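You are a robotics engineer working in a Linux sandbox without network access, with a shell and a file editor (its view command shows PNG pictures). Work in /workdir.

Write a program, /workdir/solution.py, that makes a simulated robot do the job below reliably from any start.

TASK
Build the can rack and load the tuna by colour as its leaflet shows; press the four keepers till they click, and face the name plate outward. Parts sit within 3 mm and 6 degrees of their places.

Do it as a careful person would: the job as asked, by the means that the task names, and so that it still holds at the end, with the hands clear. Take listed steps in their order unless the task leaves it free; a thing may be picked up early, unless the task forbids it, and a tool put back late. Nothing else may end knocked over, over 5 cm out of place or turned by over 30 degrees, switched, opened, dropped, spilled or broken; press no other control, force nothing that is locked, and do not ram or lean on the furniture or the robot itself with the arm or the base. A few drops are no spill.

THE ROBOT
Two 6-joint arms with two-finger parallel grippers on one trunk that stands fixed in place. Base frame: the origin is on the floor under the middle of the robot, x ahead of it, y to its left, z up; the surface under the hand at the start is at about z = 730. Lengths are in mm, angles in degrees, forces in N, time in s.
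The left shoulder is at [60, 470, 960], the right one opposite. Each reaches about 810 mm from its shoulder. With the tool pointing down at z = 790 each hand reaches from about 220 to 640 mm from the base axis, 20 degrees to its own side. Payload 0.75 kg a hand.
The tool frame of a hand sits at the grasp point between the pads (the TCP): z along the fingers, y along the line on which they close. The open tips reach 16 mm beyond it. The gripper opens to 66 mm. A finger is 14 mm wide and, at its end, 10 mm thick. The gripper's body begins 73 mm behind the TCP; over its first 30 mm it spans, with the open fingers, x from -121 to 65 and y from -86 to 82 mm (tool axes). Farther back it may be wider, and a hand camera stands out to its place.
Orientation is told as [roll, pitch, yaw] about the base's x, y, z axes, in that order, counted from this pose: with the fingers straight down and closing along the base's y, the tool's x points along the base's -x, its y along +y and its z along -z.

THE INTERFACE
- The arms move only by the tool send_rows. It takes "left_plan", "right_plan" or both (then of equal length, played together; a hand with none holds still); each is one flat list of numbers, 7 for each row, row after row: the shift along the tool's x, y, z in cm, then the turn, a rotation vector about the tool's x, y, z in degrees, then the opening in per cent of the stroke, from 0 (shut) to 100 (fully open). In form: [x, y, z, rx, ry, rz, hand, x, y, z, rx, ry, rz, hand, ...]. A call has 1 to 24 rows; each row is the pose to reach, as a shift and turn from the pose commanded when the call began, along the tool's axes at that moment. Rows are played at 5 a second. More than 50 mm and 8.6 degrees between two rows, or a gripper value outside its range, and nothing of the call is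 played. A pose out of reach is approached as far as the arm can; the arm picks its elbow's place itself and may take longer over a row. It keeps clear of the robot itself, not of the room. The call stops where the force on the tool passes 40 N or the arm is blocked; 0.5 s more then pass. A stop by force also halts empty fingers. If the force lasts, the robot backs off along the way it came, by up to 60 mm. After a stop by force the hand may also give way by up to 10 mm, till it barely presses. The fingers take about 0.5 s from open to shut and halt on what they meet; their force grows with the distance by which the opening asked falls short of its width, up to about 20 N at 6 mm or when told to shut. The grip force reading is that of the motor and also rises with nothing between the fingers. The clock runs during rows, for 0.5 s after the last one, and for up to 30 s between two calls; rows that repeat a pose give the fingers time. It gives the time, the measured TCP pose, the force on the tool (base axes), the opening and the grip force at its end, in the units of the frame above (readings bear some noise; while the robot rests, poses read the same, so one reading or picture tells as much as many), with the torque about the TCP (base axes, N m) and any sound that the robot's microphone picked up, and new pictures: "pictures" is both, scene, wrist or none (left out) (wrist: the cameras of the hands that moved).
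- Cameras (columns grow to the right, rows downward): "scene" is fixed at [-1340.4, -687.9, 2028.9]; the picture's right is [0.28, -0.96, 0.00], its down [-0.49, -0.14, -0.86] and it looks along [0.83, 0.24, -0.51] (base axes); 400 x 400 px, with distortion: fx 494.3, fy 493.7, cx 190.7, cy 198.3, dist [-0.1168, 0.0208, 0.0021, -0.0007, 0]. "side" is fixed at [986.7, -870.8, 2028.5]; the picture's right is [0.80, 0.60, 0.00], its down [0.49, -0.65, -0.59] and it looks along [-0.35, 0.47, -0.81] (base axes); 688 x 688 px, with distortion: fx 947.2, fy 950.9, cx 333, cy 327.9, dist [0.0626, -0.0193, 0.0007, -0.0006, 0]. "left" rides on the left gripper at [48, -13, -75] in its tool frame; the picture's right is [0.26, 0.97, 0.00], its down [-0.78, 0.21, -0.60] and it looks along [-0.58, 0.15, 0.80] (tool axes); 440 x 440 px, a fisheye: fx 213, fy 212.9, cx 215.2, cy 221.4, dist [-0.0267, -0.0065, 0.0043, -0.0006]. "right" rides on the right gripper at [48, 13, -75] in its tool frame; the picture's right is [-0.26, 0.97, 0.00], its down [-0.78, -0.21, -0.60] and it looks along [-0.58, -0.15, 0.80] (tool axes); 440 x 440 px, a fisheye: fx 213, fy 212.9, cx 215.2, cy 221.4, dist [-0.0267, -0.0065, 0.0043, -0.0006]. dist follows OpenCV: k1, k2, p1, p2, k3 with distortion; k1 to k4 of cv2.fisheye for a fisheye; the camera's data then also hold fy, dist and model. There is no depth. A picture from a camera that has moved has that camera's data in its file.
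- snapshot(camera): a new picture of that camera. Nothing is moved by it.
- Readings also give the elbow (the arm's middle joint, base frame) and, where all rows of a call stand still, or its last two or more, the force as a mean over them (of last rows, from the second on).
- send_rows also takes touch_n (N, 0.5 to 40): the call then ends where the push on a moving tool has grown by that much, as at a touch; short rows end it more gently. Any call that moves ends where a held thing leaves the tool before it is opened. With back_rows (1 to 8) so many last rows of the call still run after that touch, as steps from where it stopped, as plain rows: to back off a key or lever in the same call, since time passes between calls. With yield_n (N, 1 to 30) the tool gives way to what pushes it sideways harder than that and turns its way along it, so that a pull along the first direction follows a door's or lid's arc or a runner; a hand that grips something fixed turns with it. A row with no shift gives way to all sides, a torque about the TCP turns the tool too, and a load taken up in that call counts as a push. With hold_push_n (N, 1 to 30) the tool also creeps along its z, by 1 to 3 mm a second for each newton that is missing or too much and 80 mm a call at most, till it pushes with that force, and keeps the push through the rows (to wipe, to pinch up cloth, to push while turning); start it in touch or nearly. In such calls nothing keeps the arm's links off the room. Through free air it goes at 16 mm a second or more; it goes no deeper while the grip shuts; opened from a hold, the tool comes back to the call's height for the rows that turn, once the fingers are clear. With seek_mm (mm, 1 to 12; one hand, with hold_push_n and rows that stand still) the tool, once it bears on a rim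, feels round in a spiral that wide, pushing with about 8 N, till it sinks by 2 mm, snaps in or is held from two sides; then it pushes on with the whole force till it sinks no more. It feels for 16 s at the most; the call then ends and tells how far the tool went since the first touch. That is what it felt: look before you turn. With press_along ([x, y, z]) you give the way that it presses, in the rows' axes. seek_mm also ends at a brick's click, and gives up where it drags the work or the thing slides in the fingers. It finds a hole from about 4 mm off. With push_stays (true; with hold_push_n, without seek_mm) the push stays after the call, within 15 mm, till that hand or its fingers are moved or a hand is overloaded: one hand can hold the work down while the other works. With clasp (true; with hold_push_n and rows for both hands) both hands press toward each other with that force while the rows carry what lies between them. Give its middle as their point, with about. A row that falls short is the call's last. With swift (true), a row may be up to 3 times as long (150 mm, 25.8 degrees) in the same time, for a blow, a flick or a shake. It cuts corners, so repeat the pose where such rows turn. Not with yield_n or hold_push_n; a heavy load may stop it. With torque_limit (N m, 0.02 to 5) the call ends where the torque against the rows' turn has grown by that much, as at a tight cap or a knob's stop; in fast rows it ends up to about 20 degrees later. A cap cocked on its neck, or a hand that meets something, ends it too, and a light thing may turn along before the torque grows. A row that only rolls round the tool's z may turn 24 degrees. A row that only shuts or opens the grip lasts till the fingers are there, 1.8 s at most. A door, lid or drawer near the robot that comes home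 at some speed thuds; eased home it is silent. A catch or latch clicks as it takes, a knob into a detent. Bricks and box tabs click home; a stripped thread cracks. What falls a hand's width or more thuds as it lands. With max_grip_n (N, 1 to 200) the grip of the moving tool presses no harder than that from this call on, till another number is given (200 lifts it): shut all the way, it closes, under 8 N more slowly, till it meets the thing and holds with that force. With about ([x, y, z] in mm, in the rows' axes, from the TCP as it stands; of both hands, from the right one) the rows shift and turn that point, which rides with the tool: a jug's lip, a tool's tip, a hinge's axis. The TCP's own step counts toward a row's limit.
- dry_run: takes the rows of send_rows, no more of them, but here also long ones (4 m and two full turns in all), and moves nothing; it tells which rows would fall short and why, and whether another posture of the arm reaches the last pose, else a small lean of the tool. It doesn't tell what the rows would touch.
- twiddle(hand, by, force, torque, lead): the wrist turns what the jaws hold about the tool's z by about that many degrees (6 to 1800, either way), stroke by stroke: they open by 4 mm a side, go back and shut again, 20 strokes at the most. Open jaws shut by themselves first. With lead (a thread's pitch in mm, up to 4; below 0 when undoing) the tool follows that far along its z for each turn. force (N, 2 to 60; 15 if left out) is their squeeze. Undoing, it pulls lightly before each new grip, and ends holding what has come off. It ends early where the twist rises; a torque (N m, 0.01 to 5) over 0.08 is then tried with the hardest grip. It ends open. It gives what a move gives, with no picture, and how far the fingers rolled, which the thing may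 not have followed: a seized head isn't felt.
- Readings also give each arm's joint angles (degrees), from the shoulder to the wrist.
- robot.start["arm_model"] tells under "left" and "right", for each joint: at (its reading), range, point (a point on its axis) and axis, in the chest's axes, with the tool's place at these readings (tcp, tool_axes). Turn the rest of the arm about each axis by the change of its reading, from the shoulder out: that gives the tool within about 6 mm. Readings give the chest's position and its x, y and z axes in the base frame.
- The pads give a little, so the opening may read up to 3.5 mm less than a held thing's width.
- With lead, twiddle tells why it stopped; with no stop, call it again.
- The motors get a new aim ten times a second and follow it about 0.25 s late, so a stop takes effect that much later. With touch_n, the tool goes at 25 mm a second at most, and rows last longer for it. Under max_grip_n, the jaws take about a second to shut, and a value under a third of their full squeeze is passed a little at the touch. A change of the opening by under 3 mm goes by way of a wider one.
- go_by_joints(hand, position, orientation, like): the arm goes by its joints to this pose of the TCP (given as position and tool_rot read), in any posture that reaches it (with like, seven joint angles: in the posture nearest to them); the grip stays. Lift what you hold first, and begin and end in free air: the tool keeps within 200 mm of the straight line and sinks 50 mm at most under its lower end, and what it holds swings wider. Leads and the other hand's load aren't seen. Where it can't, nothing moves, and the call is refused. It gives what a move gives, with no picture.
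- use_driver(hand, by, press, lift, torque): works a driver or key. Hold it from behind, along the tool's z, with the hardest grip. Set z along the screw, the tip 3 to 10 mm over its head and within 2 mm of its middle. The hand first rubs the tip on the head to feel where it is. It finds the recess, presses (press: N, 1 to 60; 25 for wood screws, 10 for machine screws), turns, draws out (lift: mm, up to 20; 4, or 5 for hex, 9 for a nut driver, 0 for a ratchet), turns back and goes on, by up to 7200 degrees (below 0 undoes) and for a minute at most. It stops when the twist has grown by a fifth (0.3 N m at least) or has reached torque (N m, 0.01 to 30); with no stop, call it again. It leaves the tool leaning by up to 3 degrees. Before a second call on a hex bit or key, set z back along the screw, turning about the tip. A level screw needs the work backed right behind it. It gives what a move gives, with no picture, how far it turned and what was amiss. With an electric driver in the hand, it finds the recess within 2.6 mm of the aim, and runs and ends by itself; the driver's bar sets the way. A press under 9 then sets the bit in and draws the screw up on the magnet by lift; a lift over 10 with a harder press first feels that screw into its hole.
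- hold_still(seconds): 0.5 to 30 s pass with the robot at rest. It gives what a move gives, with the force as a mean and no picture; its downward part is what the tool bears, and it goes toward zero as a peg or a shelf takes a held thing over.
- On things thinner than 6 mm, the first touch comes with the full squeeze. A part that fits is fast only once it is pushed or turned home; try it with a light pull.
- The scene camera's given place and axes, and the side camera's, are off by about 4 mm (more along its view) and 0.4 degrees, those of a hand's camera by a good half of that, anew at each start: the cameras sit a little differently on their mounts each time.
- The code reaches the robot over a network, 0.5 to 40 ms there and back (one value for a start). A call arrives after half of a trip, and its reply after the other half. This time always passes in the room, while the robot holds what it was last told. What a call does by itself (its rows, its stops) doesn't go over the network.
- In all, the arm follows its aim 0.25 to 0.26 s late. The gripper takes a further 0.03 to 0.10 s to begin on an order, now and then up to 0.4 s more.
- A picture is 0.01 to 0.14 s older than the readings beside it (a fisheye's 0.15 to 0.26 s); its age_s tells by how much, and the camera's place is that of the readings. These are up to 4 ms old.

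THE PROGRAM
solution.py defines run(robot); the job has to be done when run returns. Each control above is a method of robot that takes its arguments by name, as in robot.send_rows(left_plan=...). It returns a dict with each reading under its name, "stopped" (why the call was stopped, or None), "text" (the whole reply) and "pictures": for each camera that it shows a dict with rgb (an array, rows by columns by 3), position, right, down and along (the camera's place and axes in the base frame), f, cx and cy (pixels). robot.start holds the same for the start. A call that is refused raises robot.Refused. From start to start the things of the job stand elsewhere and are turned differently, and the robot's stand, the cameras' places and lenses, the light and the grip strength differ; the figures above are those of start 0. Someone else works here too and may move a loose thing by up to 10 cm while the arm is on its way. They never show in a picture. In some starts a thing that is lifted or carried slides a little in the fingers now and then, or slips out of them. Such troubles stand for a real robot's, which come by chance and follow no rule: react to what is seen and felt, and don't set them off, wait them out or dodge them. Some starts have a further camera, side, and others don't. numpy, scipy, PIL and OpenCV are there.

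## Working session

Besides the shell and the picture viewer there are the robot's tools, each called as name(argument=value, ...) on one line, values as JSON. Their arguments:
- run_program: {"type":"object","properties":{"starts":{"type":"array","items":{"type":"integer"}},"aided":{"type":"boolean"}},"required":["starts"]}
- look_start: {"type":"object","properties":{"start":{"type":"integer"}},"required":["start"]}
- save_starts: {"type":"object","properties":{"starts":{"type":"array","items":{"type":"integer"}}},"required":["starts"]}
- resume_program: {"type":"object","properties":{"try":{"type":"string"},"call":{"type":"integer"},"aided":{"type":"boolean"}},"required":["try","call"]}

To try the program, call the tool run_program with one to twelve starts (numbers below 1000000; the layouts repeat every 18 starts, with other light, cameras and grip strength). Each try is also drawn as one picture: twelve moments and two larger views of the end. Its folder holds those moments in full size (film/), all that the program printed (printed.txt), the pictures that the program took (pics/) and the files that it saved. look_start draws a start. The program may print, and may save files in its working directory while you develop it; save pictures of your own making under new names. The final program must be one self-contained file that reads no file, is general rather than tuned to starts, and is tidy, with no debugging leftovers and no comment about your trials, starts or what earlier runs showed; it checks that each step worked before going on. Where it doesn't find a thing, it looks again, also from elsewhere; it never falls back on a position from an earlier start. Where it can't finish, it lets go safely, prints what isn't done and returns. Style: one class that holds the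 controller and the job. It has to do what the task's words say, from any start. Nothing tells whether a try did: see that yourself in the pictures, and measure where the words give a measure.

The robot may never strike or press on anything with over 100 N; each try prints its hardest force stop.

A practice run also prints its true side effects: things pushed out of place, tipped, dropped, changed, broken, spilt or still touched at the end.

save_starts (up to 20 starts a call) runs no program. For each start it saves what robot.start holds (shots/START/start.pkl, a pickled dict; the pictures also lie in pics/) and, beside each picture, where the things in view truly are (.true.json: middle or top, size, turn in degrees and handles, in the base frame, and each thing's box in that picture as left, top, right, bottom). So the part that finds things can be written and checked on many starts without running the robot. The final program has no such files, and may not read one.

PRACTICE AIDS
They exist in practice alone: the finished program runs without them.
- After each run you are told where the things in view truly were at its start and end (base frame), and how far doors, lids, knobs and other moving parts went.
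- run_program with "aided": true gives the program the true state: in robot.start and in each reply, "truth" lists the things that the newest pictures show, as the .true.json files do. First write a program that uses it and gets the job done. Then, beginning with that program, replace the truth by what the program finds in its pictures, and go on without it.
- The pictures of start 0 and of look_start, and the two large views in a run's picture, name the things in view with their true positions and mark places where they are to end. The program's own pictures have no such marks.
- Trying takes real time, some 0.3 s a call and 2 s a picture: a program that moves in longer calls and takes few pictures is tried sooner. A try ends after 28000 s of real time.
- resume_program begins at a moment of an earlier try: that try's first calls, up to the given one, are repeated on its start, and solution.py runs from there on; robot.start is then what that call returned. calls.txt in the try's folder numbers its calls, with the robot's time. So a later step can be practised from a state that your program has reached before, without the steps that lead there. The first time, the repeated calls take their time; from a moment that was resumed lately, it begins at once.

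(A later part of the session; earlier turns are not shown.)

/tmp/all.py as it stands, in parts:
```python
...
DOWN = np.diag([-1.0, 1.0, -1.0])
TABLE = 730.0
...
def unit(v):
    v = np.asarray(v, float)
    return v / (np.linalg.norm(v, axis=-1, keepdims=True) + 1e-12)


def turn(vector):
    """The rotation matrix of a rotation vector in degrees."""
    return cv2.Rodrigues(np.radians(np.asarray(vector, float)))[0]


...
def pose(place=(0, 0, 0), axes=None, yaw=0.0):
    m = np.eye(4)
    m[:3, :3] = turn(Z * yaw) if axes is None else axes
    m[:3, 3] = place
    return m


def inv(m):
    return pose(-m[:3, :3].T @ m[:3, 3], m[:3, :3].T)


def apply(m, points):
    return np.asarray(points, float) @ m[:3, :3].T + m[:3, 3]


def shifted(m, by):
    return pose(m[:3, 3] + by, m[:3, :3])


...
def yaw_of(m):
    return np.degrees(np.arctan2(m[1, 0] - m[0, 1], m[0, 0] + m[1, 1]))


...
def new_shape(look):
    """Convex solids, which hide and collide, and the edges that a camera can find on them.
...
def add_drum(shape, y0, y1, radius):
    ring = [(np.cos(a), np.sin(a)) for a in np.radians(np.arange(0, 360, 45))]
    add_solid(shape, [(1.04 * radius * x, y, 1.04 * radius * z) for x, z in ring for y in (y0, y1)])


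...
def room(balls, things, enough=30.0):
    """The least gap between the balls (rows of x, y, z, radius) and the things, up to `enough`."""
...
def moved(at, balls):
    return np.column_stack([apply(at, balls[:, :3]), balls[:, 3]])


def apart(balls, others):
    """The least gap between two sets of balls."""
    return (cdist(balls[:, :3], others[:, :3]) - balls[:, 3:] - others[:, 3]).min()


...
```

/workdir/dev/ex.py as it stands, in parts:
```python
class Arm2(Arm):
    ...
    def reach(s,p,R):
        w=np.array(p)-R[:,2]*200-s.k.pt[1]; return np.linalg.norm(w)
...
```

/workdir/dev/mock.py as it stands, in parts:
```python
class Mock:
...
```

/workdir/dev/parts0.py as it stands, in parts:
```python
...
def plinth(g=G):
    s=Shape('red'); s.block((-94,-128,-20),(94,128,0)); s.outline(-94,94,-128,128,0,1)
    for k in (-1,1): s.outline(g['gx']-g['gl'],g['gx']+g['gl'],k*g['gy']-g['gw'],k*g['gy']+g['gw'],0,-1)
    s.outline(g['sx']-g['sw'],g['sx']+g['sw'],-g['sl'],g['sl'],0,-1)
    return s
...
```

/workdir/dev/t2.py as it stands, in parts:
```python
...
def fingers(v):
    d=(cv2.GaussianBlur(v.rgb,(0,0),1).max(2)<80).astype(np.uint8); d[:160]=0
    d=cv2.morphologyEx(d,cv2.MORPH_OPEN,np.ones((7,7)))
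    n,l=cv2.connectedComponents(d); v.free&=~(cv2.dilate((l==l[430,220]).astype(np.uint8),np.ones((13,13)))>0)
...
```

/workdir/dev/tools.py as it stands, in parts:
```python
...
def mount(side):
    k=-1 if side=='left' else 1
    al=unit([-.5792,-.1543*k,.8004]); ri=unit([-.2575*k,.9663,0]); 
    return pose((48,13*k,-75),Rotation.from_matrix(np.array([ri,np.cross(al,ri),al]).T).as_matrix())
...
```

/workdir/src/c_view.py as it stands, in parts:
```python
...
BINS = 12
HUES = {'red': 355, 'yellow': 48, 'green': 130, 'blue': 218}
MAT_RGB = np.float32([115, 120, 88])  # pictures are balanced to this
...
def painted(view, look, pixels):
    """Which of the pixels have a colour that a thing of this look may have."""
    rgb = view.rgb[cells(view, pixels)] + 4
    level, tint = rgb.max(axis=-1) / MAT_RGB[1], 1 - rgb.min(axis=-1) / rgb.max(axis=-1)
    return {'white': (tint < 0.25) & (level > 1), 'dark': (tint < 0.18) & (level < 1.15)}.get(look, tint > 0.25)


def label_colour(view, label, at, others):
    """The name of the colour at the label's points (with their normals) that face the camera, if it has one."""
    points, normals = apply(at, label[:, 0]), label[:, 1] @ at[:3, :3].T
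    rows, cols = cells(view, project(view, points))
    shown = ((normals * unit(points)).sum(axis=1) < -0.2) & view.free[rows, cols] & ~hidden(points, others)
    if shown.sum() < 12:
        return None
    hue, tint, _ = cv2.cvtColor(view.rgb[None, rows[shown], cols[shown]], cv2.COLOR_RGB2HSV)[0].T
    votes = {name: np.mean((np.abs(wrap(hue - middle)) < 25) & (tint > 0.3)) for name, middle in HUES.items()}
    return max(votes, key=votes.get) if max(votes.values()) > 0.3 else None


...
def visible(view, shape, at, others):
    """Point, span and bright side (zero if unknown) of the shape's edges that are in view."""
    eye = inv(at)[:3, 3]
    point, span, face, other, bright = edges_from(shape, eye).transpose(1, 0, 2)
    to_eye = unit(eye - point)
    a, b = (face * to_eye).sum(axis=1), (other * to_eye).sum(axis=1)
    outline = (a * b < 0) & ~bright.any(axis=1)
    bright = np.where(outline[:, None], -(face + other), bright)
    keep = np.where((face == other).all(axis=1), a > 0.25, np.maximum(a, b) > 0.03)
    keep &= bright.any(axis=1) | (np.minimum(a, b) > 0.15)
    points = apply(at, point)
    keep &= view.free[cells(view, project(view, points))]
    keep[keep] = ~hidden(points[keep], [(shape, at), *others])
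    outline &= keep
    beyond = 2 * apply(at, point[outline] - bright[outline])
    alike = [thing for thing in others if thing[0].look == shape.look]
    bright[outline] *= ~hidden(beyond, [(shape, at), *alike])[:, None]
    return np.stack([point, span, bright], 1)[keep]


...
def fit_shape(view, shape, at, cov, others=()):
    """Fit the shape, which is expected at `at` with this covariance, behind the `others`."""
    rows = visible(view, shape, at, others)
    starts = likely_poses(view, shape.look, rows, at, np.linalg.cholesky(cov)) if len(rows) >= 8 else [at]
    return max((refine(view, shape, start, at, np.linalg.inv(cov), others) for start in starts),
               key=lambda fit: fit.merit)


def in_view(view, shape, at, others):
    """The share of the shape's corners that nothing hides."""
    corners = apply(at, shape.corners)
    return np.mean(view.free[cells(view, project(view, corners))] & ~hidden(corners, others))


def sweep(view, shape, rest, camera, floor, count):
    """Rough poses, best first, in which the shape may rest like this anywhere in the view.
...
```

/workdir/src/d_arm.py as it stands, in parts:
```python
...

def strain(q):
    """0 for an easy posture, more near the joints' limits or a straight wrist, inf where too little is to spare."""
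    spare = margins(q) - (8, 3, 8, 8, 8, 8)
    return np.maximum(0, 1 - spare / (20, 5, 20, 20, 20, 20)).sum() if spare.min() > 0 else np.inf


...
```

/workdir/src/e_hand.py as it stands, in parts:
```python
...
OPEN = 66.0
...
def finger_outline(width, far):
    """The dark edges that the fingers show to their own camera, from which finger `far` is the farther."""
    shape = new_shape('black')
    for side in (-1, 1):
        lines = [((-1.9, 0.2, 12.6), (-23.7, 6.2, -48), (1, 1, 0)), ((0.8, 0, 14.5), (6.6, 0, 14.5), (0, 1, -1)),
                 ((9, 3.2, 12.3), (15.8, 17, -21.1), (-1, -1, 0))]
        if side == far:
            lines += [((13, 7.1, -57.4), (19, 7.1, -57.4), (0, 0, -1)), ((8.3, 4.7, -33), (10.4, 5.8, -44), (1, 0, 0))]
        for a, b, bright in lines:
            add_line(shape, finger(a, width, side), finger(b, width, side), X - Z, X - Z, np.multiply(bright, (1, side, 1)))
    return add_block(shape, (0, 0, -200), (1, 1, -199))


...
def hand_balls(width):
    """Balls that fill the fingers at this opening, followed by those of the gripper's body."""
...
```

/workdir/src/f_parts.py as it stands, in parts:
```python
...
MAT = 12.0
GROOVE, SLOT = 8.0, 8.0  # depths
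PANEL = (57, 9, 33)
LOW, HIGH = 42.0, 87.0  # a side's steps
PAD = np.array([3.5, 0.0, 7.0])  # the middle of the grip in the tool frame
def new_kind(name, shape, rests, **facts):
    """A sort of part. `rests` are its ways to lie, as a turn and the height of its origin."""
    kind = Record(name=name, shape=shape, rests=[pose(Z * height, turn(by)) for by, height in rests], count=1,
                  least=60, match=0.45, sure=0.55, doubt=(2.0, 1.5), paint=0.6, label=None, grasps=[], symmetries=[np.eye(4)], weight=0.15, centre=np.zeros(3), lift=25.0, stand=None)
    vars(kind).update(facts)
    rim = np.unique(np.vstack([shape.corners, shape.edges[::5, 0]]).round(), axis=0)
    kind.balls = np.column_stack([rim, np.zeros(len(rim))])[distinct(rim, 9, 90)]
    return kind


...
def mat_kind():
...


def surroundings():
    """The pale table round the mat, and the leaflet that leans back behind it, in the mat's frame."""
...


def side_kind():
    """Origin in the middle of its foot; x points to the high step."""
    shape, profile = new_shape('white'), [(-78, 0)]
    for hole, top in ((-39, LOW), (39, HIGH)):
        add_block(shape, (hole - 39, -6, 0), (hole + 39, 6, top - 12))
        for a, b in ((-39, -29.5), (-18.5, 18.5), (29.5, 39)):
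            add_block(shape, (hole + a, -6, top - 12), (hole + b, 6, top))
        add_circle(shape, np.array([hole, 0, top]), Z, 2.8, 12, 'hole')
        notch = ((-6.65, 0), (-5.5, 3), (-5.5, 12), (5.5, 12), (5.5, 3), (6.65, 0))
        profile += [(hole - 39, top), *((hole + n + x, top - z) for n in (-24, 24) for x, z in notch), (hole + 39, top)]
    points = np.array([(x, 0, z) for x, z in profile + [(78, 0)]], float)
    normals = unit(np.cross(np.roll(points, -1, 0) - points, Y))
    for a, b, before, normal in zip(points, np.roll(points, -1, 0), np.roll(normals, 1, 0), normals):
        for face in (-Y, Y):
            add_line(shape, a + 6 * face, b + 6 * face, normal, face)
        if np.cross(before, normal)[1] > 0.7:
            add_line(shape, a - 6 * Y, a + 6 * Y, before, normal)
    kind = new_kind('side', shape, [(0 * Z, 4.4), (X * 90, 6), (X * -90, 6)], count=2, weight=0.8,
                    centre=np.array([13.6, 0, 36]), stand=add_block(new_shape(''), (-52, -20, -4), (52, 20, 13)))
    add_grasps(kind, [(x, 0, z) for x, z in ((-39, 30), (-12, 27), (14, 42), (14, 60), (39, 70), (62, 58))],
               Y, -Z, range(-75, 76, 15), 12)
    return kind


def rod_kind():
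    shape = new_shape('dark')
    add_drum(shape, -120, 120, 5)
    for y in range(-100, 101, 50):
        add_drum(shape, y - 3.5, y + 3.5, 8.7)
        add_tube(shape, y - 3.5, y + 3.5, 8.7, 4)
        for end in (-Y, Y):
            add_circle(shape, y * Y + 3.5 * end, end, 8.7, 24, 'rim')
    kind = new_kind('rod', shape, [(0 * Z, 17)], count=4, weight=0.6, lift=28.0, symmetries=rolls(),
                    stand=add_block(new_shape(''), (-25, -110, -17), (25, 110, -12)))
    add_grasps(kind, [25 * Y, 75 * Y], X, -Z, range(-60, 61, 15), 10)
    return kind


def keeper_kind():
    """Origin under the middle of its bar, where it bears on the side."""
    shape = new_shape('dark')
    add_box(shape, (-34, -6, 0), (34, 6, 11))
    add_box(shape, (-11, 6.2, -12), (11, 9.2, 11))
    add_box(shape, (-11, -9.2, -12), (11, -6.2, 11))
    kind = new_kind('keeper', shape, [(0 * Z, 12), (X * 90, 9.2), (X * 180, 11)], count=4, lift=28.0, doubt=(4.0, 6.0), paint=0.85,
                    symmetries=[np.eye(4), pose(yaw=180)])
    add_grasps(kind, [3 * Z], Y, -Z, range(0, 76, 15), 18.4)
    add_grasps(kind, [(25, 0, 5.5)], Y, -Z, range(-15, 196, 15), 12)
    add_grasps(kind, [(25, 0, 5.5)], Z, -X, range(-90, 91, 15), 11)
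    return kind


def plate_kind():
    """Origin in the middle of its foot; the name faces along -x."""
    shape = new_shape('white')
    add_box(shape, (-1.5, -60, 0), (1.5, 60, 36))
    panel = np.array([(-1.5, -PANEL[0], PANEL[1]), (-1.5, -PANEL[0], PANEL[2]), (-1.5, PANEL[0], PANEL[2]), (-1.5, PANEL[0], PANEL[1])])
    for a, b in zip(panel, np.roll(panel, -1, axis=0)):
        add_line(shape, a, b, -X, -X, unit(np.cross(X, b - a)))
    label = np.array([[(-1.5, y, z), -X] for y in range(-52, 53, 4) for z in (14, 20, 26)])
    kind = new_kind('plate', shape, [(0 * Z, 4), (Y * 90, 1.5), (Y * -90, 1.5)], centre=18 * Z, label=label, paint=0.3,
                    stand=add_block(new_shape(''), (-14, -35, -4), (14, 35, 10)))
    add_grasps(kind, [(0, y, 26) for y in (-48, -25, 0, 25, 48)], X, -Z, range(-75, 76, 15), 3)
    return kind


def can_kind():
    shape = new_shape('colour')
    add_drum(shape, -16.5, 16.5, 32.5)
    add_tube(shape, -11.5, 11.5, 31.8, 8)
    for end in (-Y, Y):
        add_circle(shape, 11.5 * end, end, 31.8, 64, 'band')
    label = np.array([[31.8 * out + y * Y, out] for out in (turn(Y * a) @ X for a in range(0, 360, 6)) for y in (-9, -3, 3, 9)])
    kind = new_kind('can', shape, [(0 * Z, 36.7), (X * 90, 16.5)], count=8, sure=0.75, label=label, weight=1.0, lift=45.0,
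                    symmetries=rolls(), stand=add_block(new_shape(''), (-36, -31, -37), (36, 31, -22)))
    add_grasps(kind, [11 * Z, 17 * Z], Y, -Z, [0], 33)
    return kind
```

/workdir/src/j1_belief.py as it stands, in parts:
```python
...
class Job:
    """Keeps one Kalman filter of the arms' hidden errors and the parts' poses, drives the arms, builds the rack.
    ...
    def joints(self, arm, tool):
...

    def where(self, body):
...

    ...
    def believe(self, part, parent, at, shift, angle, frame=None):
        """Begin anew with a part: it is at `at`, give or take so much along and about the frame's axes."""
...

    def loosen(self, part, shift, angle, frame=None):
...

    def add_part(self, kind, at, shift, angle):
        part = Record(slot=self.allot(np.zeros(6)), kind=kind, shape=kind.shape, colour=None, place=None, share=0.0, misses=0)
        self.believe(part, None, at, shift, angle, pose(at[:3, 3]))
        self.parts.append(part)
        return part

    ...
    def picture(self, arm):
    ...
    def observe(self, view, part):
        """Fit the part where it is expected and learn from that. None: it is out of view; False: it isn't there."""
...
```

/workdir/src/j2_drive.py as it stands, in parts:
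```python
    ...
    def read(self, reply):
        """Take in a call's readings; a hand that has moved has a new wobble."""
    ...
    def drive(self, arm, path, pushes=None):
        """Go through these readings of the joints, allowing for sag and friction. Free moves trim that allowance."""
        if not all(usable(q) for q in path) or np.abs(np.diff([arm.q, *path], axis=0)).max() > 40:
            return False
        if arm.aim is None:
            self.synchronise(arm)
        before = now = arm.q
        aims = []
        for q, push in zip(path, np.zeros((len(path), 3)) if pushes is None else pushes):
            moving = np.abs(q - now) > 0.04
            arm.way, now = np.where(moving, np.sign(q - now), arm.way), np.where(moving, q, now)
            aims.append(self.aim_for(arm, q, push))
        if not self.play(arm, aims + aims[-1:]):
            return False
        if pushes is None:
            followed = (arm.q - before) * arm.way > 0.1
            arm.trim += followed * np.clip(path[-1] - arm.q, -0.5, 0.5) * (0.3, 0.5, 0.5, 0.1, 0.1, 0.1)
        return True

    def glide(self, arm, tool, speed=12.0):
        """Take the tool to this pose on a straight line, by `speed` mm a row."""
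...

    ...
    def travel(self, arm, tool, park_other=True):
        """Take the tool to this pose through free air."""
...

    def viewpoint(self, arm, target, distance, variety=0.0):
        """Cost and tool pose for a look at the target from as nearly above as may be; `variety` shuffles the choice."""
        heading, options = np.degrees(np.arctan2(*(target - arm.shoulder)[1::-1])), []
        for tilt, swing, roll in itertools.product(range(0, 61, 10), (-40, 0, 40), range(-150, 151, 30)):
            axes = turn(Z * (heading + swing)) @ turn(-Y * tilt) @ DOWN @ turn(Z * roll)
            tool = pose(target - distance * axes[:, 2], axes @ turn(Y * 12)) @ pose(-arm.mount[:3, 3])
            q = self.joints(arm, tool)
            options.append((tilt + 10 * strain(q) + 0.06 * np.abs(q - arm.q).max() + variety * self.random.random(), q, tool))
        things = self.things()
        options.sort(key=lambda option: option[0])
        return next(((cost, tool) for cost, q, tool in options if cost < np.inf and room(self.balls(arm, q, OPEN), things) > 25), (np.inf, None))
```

View /workdir/v/b.png

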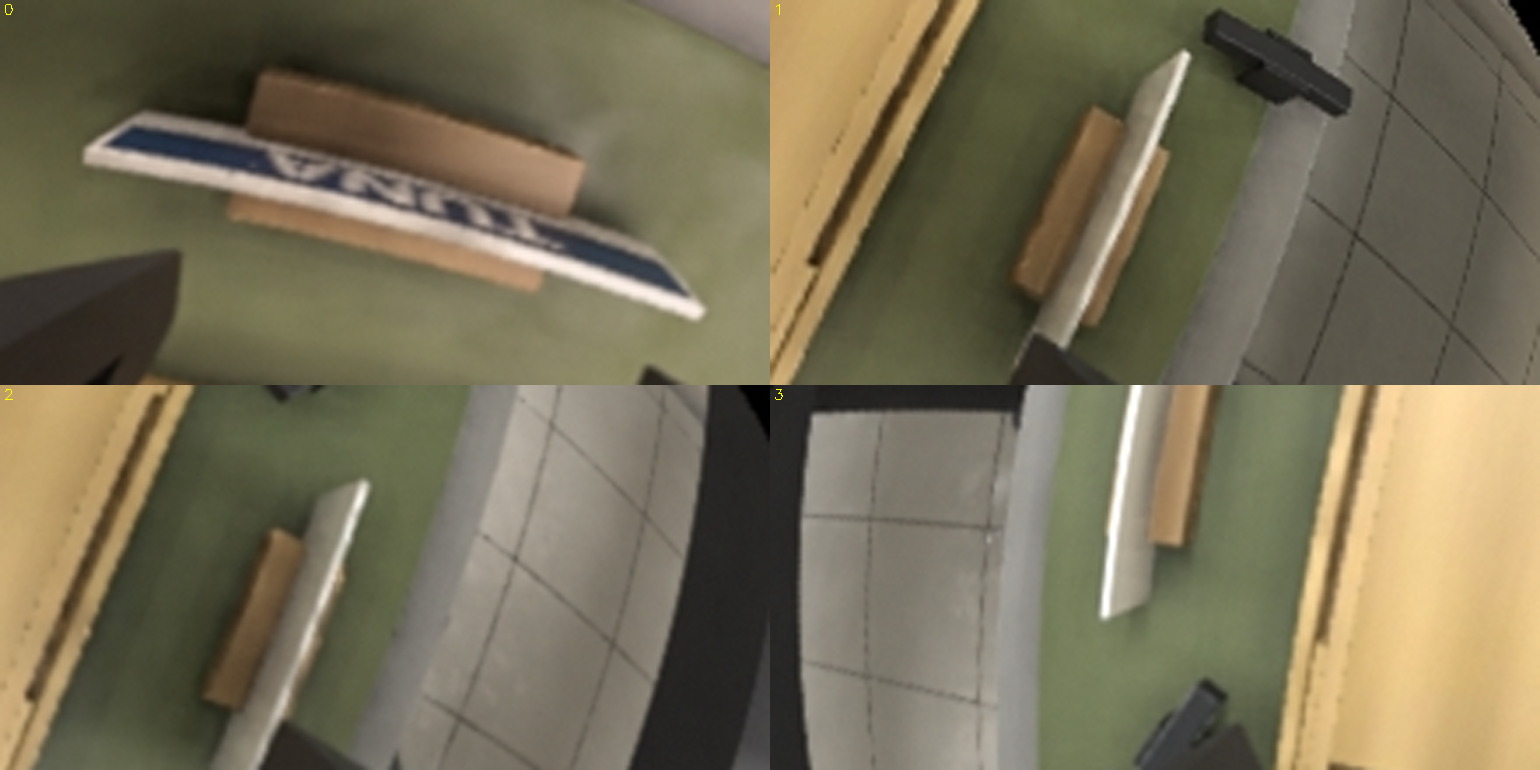

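```bash
cd /workdir && python - <<'EOF'
s=open('/workdir/src/c_view.py').read()
s=s.replace("""    return {'white': (tint < 0.25) & (level > 1), 'dark': (tint < 0.18) & (level < 1.15)}.get(look, tint > 0.25)""",
"""    return {'white': (tint < 0.25) & (level > 1), 'dark': (tint < 0.18) & (level < 1.15), 'black': level < 0.9}.get(look, tint > 0.25)""")
s=s.replace("'yellow': 48","'yellow': 56").replace("< 25) & (tint > 0.3))","< 20) & (tint > 0.38))")
s=s.replace("if thing[0].look == shape.look]","if thing[0].look.replace('black', 'dark') == shape.look.replace('black', 'dark')]")
open('/workdir/src/c_view.py','w').write(s)
s=open('/workdir/src/f_parts.py').read()
s=s.replace("""    shape = new_shape('dark')
    add_drum(shape, -120""","""    shape = new_shape('black')
    add_drum(shape, -120""").replace("PANEL = (57, 9, 33)","PANEL = (56, 6, 32)")
s=s.replace("doubt=(4.0, 6.0), paint=0.85,","doubt=(4.0, 6.0), paint=0.85, sure=0.48, entry=12.0, lying=3,")
s=s.replace("paint=0.6, label=None,","paint=0.6, label=None, lying=1, entry=8.0, long=None, skew=0,")
s=s.replace("count=2, weight=0.8,","count=2, weight=0.8, long=78 * X, entry=GROOVE,").replace("count=4, weight=0.6,","count=4, weight=0.6, entry=12.0,")
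s=s.replace("label=label, paint=0.3,","label=label, paint=0.3, long=60 * Y, entry=SLOT,").replace("count=8, sure=0.75,","count=8, sure=0.75, skew=8,")
s+='''

def leaflet():
    """The places to fill, step by step, in the plinth's frame."""
    places = [('side', None, (4, y, -GROOVE)) for y in (-112, 112)]
    steps = ((43, HIGH - GROOVE), (-35, LOW - GROOVE))
    places += [('rod', None, (x + notch, 0, z - 7)) for x, z in steps for notch in (24, -24)]
    places += [('keeper', None, (x, y, z)) for x, z in steps for y in (112, -112)]
    places += [('plate', None, (-84.3, 0, -SLOT))]
    for (x, z), colours in zip(steps, (('blue', 'yellow'), ('red', 'green'))):
        places += [('can', colours[y < 0], (x, y, z - 7 + 28.8)) for y in (25, 75, -25, -75)]
    return [Record(number=number, name=name, colour=colour, local=pose(at)) for number, (name, colour, at) in enumerate(places)]
'''
open('/workdir/src/f_parts.py','w').write(s)
s=open('/workdir/src/d_arm.py').read()
s=s.replace("def strain(q):","def strain(q, lenience=0.0):").replace("if spare.min() > 0 else","if spare.min() > -lenience else")
open('/workdir/src/d_arm.py','w').write(s)
s=open('/workdir/src/j2_drive.py').read()
s=s[:s.index("    def viewpoint(")]+'''    def settle(self, arm, tool, within, tries=3):
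        """Go to the pose, and again while the fingertips rest farther than this from it."""
        for _ in range(tries):
            if not self.glide(arm, tool):
                return False
            if np.linalg.norm(apply(self.where(arm), PAD) - apply(tool, PAD)) < within:
                break
        return True
'''
s=s.replace("* (0.3, 0.5, 0.5, 0.1, 0.1, 0.1)","* (0.15, 0.25, 0.25, 0.1, 0.1, 0.1)")
open('/workdir/src/j2_drive.py','w').write(s)
EOF
cat > src/j3_find.py <<'EOF'

    # ------------------------------------------------------------ finding the parts

    def viewpoint(self, arm, target, distance, sight):
        """Cost and tool pose for a look at the target, as nearly along `sight` as the arm allows."""
        options = []
        for tilt, heading, roll in itertools.product(range(0, 61, 10), range(-80, 81, 20), range(-180, 180, 30)):
            axes = turn(Z * heading) @ turn(-Y * tilt) @ DOWN
            off = np.degrees(np.arccos(min(1, axes[:, 2] @ sight)))
            if off < 45 and (tilt or not heading):
                tool = pose(target - distance * axes[:, 2], axes @ turn(Z * roll) @ turn(Y * 12)) @ pose(-arm.mount[:3, 3])
                q = self.joints(arm, tool)
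                options.append((off + 10 * strain(q) + 0.06 * np.abs(q - arm.q).max(), q, tool))
        things = self.things()
        options.sort(key=lambda option: option[0])
        return next(((cost, tool) for cost, q, tool in options
                     if cost < np.inf and room(self.balls(arm, q, OPEN), things) > 25), (np.inf, None))

    def look_at(self, target, distance, tilt=20, heading=0, arms=None):
        """A view of the target by the empty hand that gets there best, or None."""
        sight = turn(Z * heading) @ turn(-Y * tilt) @ -Z
        options = [(*self.viewpoint(arm, target, distance, sight), arm) for arm in arms or self.arms if not arm.load]
        for cost, tool, arm in sorted(options, key=lambda option: option[0] - 0.02 * option[2].side * target[1]):
            arm.grip = OPEN
            if tool is not None and self.travel(arm, tool):
                return self.picture(arm)
        return None

    def floor(self, places):
        """The height of the ground at these places; nan where no part is looked for."""
        if self.mat is None:
            return np.full(len(places), TABLE + MAT)
        places = np.column_stack([places[:, :2], np.full(len(places), TABLE)])
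        x, y = np.abs(apply(inv(self.where(self.mat)), places)[:, :2]).T - self.mat.shape.corners[-1, :2, None]
        heights = np.where(np.maximum(x, y) < 0, TABLE + MAT, np.where((x < 90) & (y < 170), TABLE, np.nan))
        if self.plinth in self.parts:
            inside = np.abs(apply(inv(self.where(self.plinth)), places)[:, :2]) < self.plinth.shape.corners[-1, :2]
            heights += 20 * inside.all(axis=1)
        return heights

    def taken(self, kind, at):
        """Whether a part there would lie inside one that is known."""
        others = [(part.shape, self.where(part)) for part in self.parts if part is not self.mat]
        middle = apply(at, kind.shape.middle)
        twins = [apply(self.where(part), kind.shape.middle) for part in self.parts if part.kind is kind]
        return (room(moved(at, kind.balls), others) < -5 or room(np.array([[*middle, 0]]), others) < 1
                or any(np.linalg.norm(twin - middle) < 20 for twin in twins))

    def candidates(self, view, kind, rests, doubt):
        """Fits, best first, of parts of this kind that the view shows whole, resting in one of these ways."""
        camera, screens, fits = self.camera(view.arm), self.screens(view.arm, None), []
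        root = np.kron(np.eye(2), camera[:3, :3].T) * np.r_[4, 4, doubt[0], doubt[1], doubt[1], 150 / kind.shape.radius]
        for rest in rests:
            for rough in sweep(view, kind.shape, rest, camera, self.floor, 2 * kind.count + 6):
                at = inv(camera) @ rough
                if self.taken(kind, rough) or in_view(view, kind.shape, at, screens) < 0.7:
                    continue
                stand = [(kind.stand, at)] if kind.stand and rest is kind.rests[0] else []
                fit = fit_shape(view, kind.shape, at, root @ root.T, screens + stand)
                if fit.seen > kind.least and fit.merit > kind.sure and fit.paint > kind.paint and fit.weakest > 0.3:
                    fit.colour = None if kind.label is None else label_colour(view, kind.label, fit.at, screens)
                    at = camera @ fit.at
                    fit.at = pose((*at[:2, 3], rough[2, 3]), turn(Z * yaw_of(at[:3, :3] @ rough[:3, :3].T)) @ rough[:3, :3])
                    fit.stands = bool(stand)
                    fits += [fit] * (fit.colour in kind.colours)
        return sorted(fits, key=lambda fit: -fit.merit - 0.3 * fit.weakest)

    def discover(self, view, kind, any_way=False):
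        """Add the parts of this kind that the view shows and that are not known yet."""
        found = []
        for fit in self.candidates(view, kind, kind.rests if any_way or not kind.stand else kind.rests[:1], kind.doubt):
            if not self.taken(kind, fit.at) and len(found) < kind.count:
                part = self.add_part(kind, fit.at, (8, 8, kind.doubt[0]), (kind.doubt[1], kind.doubt[1], 4))
                part.colour = fit.colour
                if fit.stands:
                    self.fixtures.append(Record(shape=kind.stand, parent=part, local=np.eye(4)))
                if self.observe(view, part):
                    found.append(part)
                else:
                    self.forget(part)
        return found

    def forget(self, part):
        self.parts.remove(part)
        self.fixtures = [fixture for fixture in self.fixtures if fixture.parent is not part]

    def recognise(self, view):
        """Learn from all known things in the view; a loose part that is missed twice running is forgotten."""
        for part in list(self.parts):
            seen = self.observe(view, part) if part.parent not in self.arms else None
            part.misses = 0 if seen else part.misses + (seen is False)
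            if part.misses >= 2 and part.parent is None and part not in (self.plinth, self.mat):
                self.forget(part)

    def find_plinth(self, near):
        kind = self.kinds['plinth']
        if self.plinth:
            self.parts.remove(self.plinth)
        for x, y in ((0, 0), (-60, 0), (60, 0), (0, -120), (0, 120), (0, -240), (0, 240), (-120, 0)):
            view = self.look_at(np.array([near[0] + x, near[1] + y, TABLE + MAT]), 300, 10)
            for fit in self.candidates(view, kind, kind.rests, (10, 3))[:1] if view else []:
                if self.plinth is None:
                    self.plinth = self.add_part(kind, fit.at, 0, 0)
                else:
                    self.parts.insert(0, self.plinth)
                self.believe(self.plinth, None, fit.at, (15, 15, 0.5), (0.15, 0.15, 4), pose(fit.at[:3, 3]))
                if self.observe(view, self.plinth):
                    return view
                self.parts.remove(self.plinth)
        return None

    def lay_mat(self, view):
        """The mat lies across the table, somewhere under the plinth."""
        self.mat = self.add_part(mat_kind(), pose((*self.where(self.plinth)[:2, 3], TABLE + MAT)), (35, 20, 0.5), (0.1, 0.1, 1.5))
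        self.fixtures.append(Record(shape=surroundings(), parent=self.mat, local=np.eye(4)))
        self.observe(view, self.mat)

    def lacking(self, names):
        return [self.kinds[name] for name in names if sum(part.kind.name == name for part in self.parts) < self.kinds[name].count]

    def search(self, names, spots, any_way=False, enough=lambda: False):
        """Look at these spots of the mat until no part of the named kinds is lacking."""
        for spot, tilt, heading in spots:
            if enough() or not self.lacking(names):
                break
            view = self.look_at(apply(self.where(self.mat), (*spot, 0)), 270, tilt, heading)
            if view:
                self.recognise(view)
                for kind in self.lacking(names):
                    self.discover(view, kind, any_way)

    def inspect(self, part):
        """Find a loose part anew from close by, however it lies now; failing that, look round its place."""
        kind, target = part.kind, apply(self.where(part), part.shape.middle)
        found = []
        for distance, tilt, heading in ((110 + 1.4 * kind.shape.radius, 30, 0), (280, 10, 0), (280, 30, -50), (280, 30, 50)):
            view = self.look_at(target, distance, tilt, heading)
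            if view:
                if part in self.parts:
                    self.leave_stand(part)
                    self.forget(part)
                self.recognise(view)
                found = self.discover(view, kind, True)
                if found:
                    break
        for new in found:
            new.inspected = np.linalg.norm(apply(self.where(new), kind.shape.middle) - target) < 40 and distance < 280
        return found

    def leave_stand(self, part):
        for fixture in self.fixtures:
            if fixture.parent is part:
                fixture.parent, fixture.local = self.mat, inv(self.where(self.mat)) @ self.where(part)

    def check(self, arm, part, *others):
        """Take a picture and learn from it; the part may have shifted a little. Whether it was seen."""
        view = self.picture(arm)
        for other in others:
            self.observe(view, other)
        holder = part.parent if part.parent in self.arms else None
        for shift, angle in ((0.4, 0.6), (3, 6), (7, 20)):
            if holder:
                self.loosen(part, np.multiply(shift, (1, 0.2, 1)), np.multiply(angle, (0.2, 1, 0.2)), self.where(holder) @ pose(PAD))
            else:
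                self.loosen(part, np.multiply(shift, (1, 1, 0.3)), np.multiply(angle, (0.2, 0.2, 0.4)), pose(self.where(part)[:3, 3]))
            seen = self.observe(view, part)
            if seen is not False:
                return seen
        return False
EOF
cat > src/j4_plan.py <<'EOF'

    # ------------------------------------------------------------ choosing grasps

    def twist(self, kind, at, tool):
        """What it costs that the part's weight turns it between the fingers."""
        torque = np.cross(apply(at, kind.centre) - apply(tool, PAD), Z)
        return kind.weight * abs(torque @ tool[:3, 1]) / 15 + np.linalg.norm(torque) / 40

    def station(self, arm, part, at, grasp, things, skew, lenience=0.0):
        """The cheapest way for the arm to hold the part at `at`, or in a pose like it, with this grasp; or None.

        The tool may be turned by up to `skew` degrees toward the shoulder where that is needed to reach.
        """
        kind, options = part.kind, []
        for symmetry in kind.symmetries:
            exact = at @ symmetry @ grasp.tool
            outward = unit(np.cross(exact[:3, 2], exact[:3, 3] - arm.shoulder))
            for angle in range(0, skew + 1, 2) if exact[2, 2] < -0.15 else ():
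                tool = pose(apply(exact, PAD), turn(outward * angle) @ exact[:3, :3]) @ pose(-PAD) if angle else exact
                q = self.joints(arm, tool)
                cost = strain(q, lenience) + 0.6 * angle
                if cost < np.inf:
                    cost += self.twist(kind, at @ symmetry, tool) + 1 + tool[2, 2] + 0.002 * np.abs(q - arm.q).max()
                    options.append((cost, q, tool, symmetry))
                    break
        best = None
        for cost, q, tool, symmetry in sorted(options, key=lambda option: option[0]):
            if best and best.cost < cost:
                break
            stops = [self.joints(arm, stop) for stop in (tool @ pose(-45 * Z), shifted(tool, kind.lift * Z))]
            if max(strain(stop, lenience + 2) for stop in stops) == np.inf or np.abs(stops - q).max() > 35:
                continue
            for play in (22, 15, 10, 6):
                space = room(np.vstack([self.balls(arm, stop, grasp.width + play) for stop in (q, (q + stops[0]) / 2, *stops)]), things, 12)
                if space > 3 or play == 6:
                    break
            cost += 4 / (max(space, 0) + 1) + 6 / play
            if space > 0.5 - lenience / 2 and not (best and best.cost < cost):
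                best = Record(arm=arm, grasp=grasp, cost=cost, symmetry=symmetry, play=play, tool=inv(at) @ tool)
        return best

    def stations(self, part, at, skew):
        things = self.things(part)
        options = (self.station(arm, part, at, grasp, things, skew) for arm in self.arms for grasp in part.kind.grasps)
        return sorted(filter(None, options), key=lambda option: option.cost)

    def meeting(self, part, giver, given, taken, things):
        """The cheapest way to pass the part from the giver's grasp to the other hand's in the air; or None."""
        kind, taker, best = part.kind, self.other(giver), None
        held = moved(given.tool, hand_balls(round(given.width + 12)))
        middle = np.array([min(self.where(self.plinth)[0, 3] - 70, 470), 0, 950])
        for symmetry in kind.symmetries:
            grip = symmetry @ taken.tool
            line = (apply(given.tool, -200 * Z) - apply(grip, -200 * Z)) * giver.side
            if np.linalg.norm(line) < 220:
                continue
            space = min(apart(held, moved(grip @ pose(-back * Z), hand_balls(round(taken.width + 16)))) for back in (0, 20))
            crowding = 12 / (space + 1) + (400 - np.linalg.norm(line)) / 150 if space > 4 else np.inf
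            if crowding >= (best.cost if best else np.inf):
                continue
            align = Rotation.align_vectors([Y], [line])[0].as_matrix()
            for pitch in range(0, 360, 30):
                at = pose(middle, turn(Y * pitch) @ align) @ pose(-apply(grip, PAD))
                tools = (giver, at @ given.tool), (taker, at @ grip)
                qs = [self.joints(arm, tool @ pose(-back * Z)) for back in (0, 55) for arm, tool in tools]
                cost = crowding + sum(map(strain, qs)) / 2 + sum(self.twist(kind, at, tool) for _, tool in tools)
                cost += 0.002 * np.abs(qs[0] - giver.q).max()
                if cost < (best.cost if best else np.inf) and np.abs(np.subtract(qs[:2], qs[2:])).max() < 35:
                    balls = [self.balls(arm, q, OPEN) for (arm, _), q in zip(tools, qs)] + [moved(at, kind.balls)]
                    if room(np.vstack(balls), things) > 20:
                        best = Record(arm=taker, grasp=taken, cost=cost + 2, symmetry=symmetry, play=16, tool=grip, at=at)
        return best

    def plan(self, part, place):
        """The cheapest chain of steps that takes the part to its place: the hold on it, passes, the setting down."""
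        kind, goal, things = part.kind, self.where(self.plinth) @ place.local, self.things(part)
        if part.parent in self.arms:
            grasp = Record(tool=inv(part.local), width=part.width)
            starts = [Record(arm=part.parent, grasp=grasp, cost=0.0)]
            end = self.station(part.parent, part, goal, grasp, things, kind.skew, 3.0)
            if end:
                return [starts[0], end]
        else:
            starts = self.stations(part, self.where(part), 8)
        ends, passes = self.stations(part, goal, kind.skew), {}

        def passing(arm, given, taken):
            key = arm.name, id(given), id(taken)
            if key not in passes:
                passes[key] = self.meeting(part, arm, given, taken, things)
            return passes[key]

        def total(chain):
            return sum(step.cost for step in chain) if chain and all(chain) else np.inf

        pairs = sorted(itertools.product(starts, ends), key=total)
        best = next(([a, b] for a, b in pairs if a.arm is b.arm and a.grasp is b.grasp), None)
        for a, b in [(a, b) for a, b in pairs if a.arm is not b.arm][:600]:
            if a.cost + b.cost + 4 < total(best):
                best = min(best, [a, passing(a.arm, a.grasp, b.grasp), b], key=total)
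        for a, b in [] if best else [(a, b) for a, b in pairs if a.arm is b.arm][:40]:
            for grasp in kind.grasps if a.cost + b.cost + 9 < total(best) else ():
                there = passing(a.arm, a.grasp, grasp)
                best = min(best, there and [a, there, passing(there.arm, grasp, b.grasp), b], key=total)
        return best
EOF
python - <<'EOF'
s=open('/workdir/src/f_parts.py').read()
s=s.replace("paint=0.6, label=None, lying=1,","paint=0.6, label=None, colours=[None],").replace(" lying=3,","")
s=s.replace("label=label, paint=0.3,","label=label, colours=['blue'], paint=0.3,").replace("count=8, sure=0.75,","count=8, colours=list(HUES), sure=0.75,")
open('/workdir/src/f_parts.py','w').write(s)
s=open('/workdir/src/j1_belief.py').read()
s=s.replace("share=0.0, misses=0)","share=0.0, misses=0, inspected=False)")
open('/workdir/src/j1_belief.py','w').write(s)
EOF
cat > dev/world.py <<'EOF'
exec(open('/workdir/dev/tools.py').read()); exec(open('/workdir/dev/mock.py').read())
COL={(-162,-189):'green',(-162,-251):'blue',(-162,-313):'red',(-162,-375):'green',(-52,-189):'yellow',(-52,-251):'red',(-52,-313):'blue',(-52,-375):'yellow'}
def world(n):
    m=Mock(n); job=Job(m); T=m.start['truth']; p=[t for t in T if t['name']=='bamboo plinth'][0]; c=np.array(p['centre'])
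    job.plinth=job.add_part(job.kinds['plinth'],pose((c[0],c[1],762),yaw=p['yaw']+90),1,1)
    if n==3: c=c+(-20,14,0)
    job.mat=job.add_part(mat_kind(),pose((c[0]-42,c[1]-3,742)),1,1); job.fixtures.append(Record(shape=surroundings(),parent=job.mat,local=np.eye(4)))
    def add(name,x,y,yaw=0,rest=0,z=742,col=None):
        K=job.kinds[name]; q=job.add_part(K,pose((c[0]+x,c[1]+y,z),yaw=yaw)@K.rests[rest],1,1); q.colour=col
        if K.stand: job.fixtures.append(Record(shape=K.stand,parent=q,local=np.eye(4)))
    for x in (28,80): add('side',x,282,-90)
    for x in (-178,-138,-98,-58): add('rod',x,282)
    add('plate',-161,0,col='blue')
    for (x,y),col in COL.items(): add('can',x,y,col=col)
    r=np.random.default_rng(n)
    for k,(x,y,z) in enumerate(((25,-240,742),(-80,-460,730),(-205,-100,742),(110,-440,730))): add('keeper',x,y,r.uniform(0,360),(0,0,0,n%3)[k],z)
    return job
EOF
cat > dev/p2.py <<'EOF'
exec(open('/workdir/dev/world.py').read())
for n in map(int,sys.argv[1:]):
    job=world(n); out=[]; t0=time.time()
    for place in leaflet():
        t=time.time(); plans=[(job.plan(p,place),p) for p in job.parts if p.kind.name==place.name and p.parent is None and place.colour in (None,p.colour)]
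        ok=[(sum(s.cost for s in pl),pl,p) for pl,p in plans if pl]
        if ok: c,pl,p=min(ok,key=lambda o:o[0]); out.append('%s:%s%.0f%s'%(place.name[:2],''.join(s.arm.name[0] for s in pl[:-1]).upper(),c,'!'*(len(plans)-len(ok))))
        else: p=plans[0][1]; out.append('%s:NONE(%d,%d)'%(place.name[:2],len(job.stations(p,job.where(p),8)),len(job.stations(p,job.where(job.plinth)@place.local,p.kind.skew))))
        job.leave_stand(p); job.believe(p,job.plinth,job.where(job.plinth)@place.local,1,1)
    print(n,'%.0fs'%(time.time()-t0),*out,flush=True)
EOF
(timeout 550 python dev/p2.py 0 3 > /tmp/o1 2>&1) & timeout 550 python dev/p2.py 10 5; wait; cat /tmp/o1
```

```text
10 278s si:LR10 si:L2 ro:L5 ro:L5 ro:L5 ro:L5 ke:L2! ke:R2! ke:RL8! ke:NONE(0,9) pl:L4 ca:R8 ca:RL11 ca:R6 ca:R5 ca:R3 ca:RL11 ca:R5 ca:R5
5 229s si:LR11! si:L2 ro:L8 ro:L6 ro:L7 ro:L6 ke:RL8! ke:R2! ke:RL8! ke:NONE(0,9) pl:R4 ca:R3 ca:R7 ca:R5 ca:R5 ca:R2 ca:R6 ca:R4 ca:R4
```

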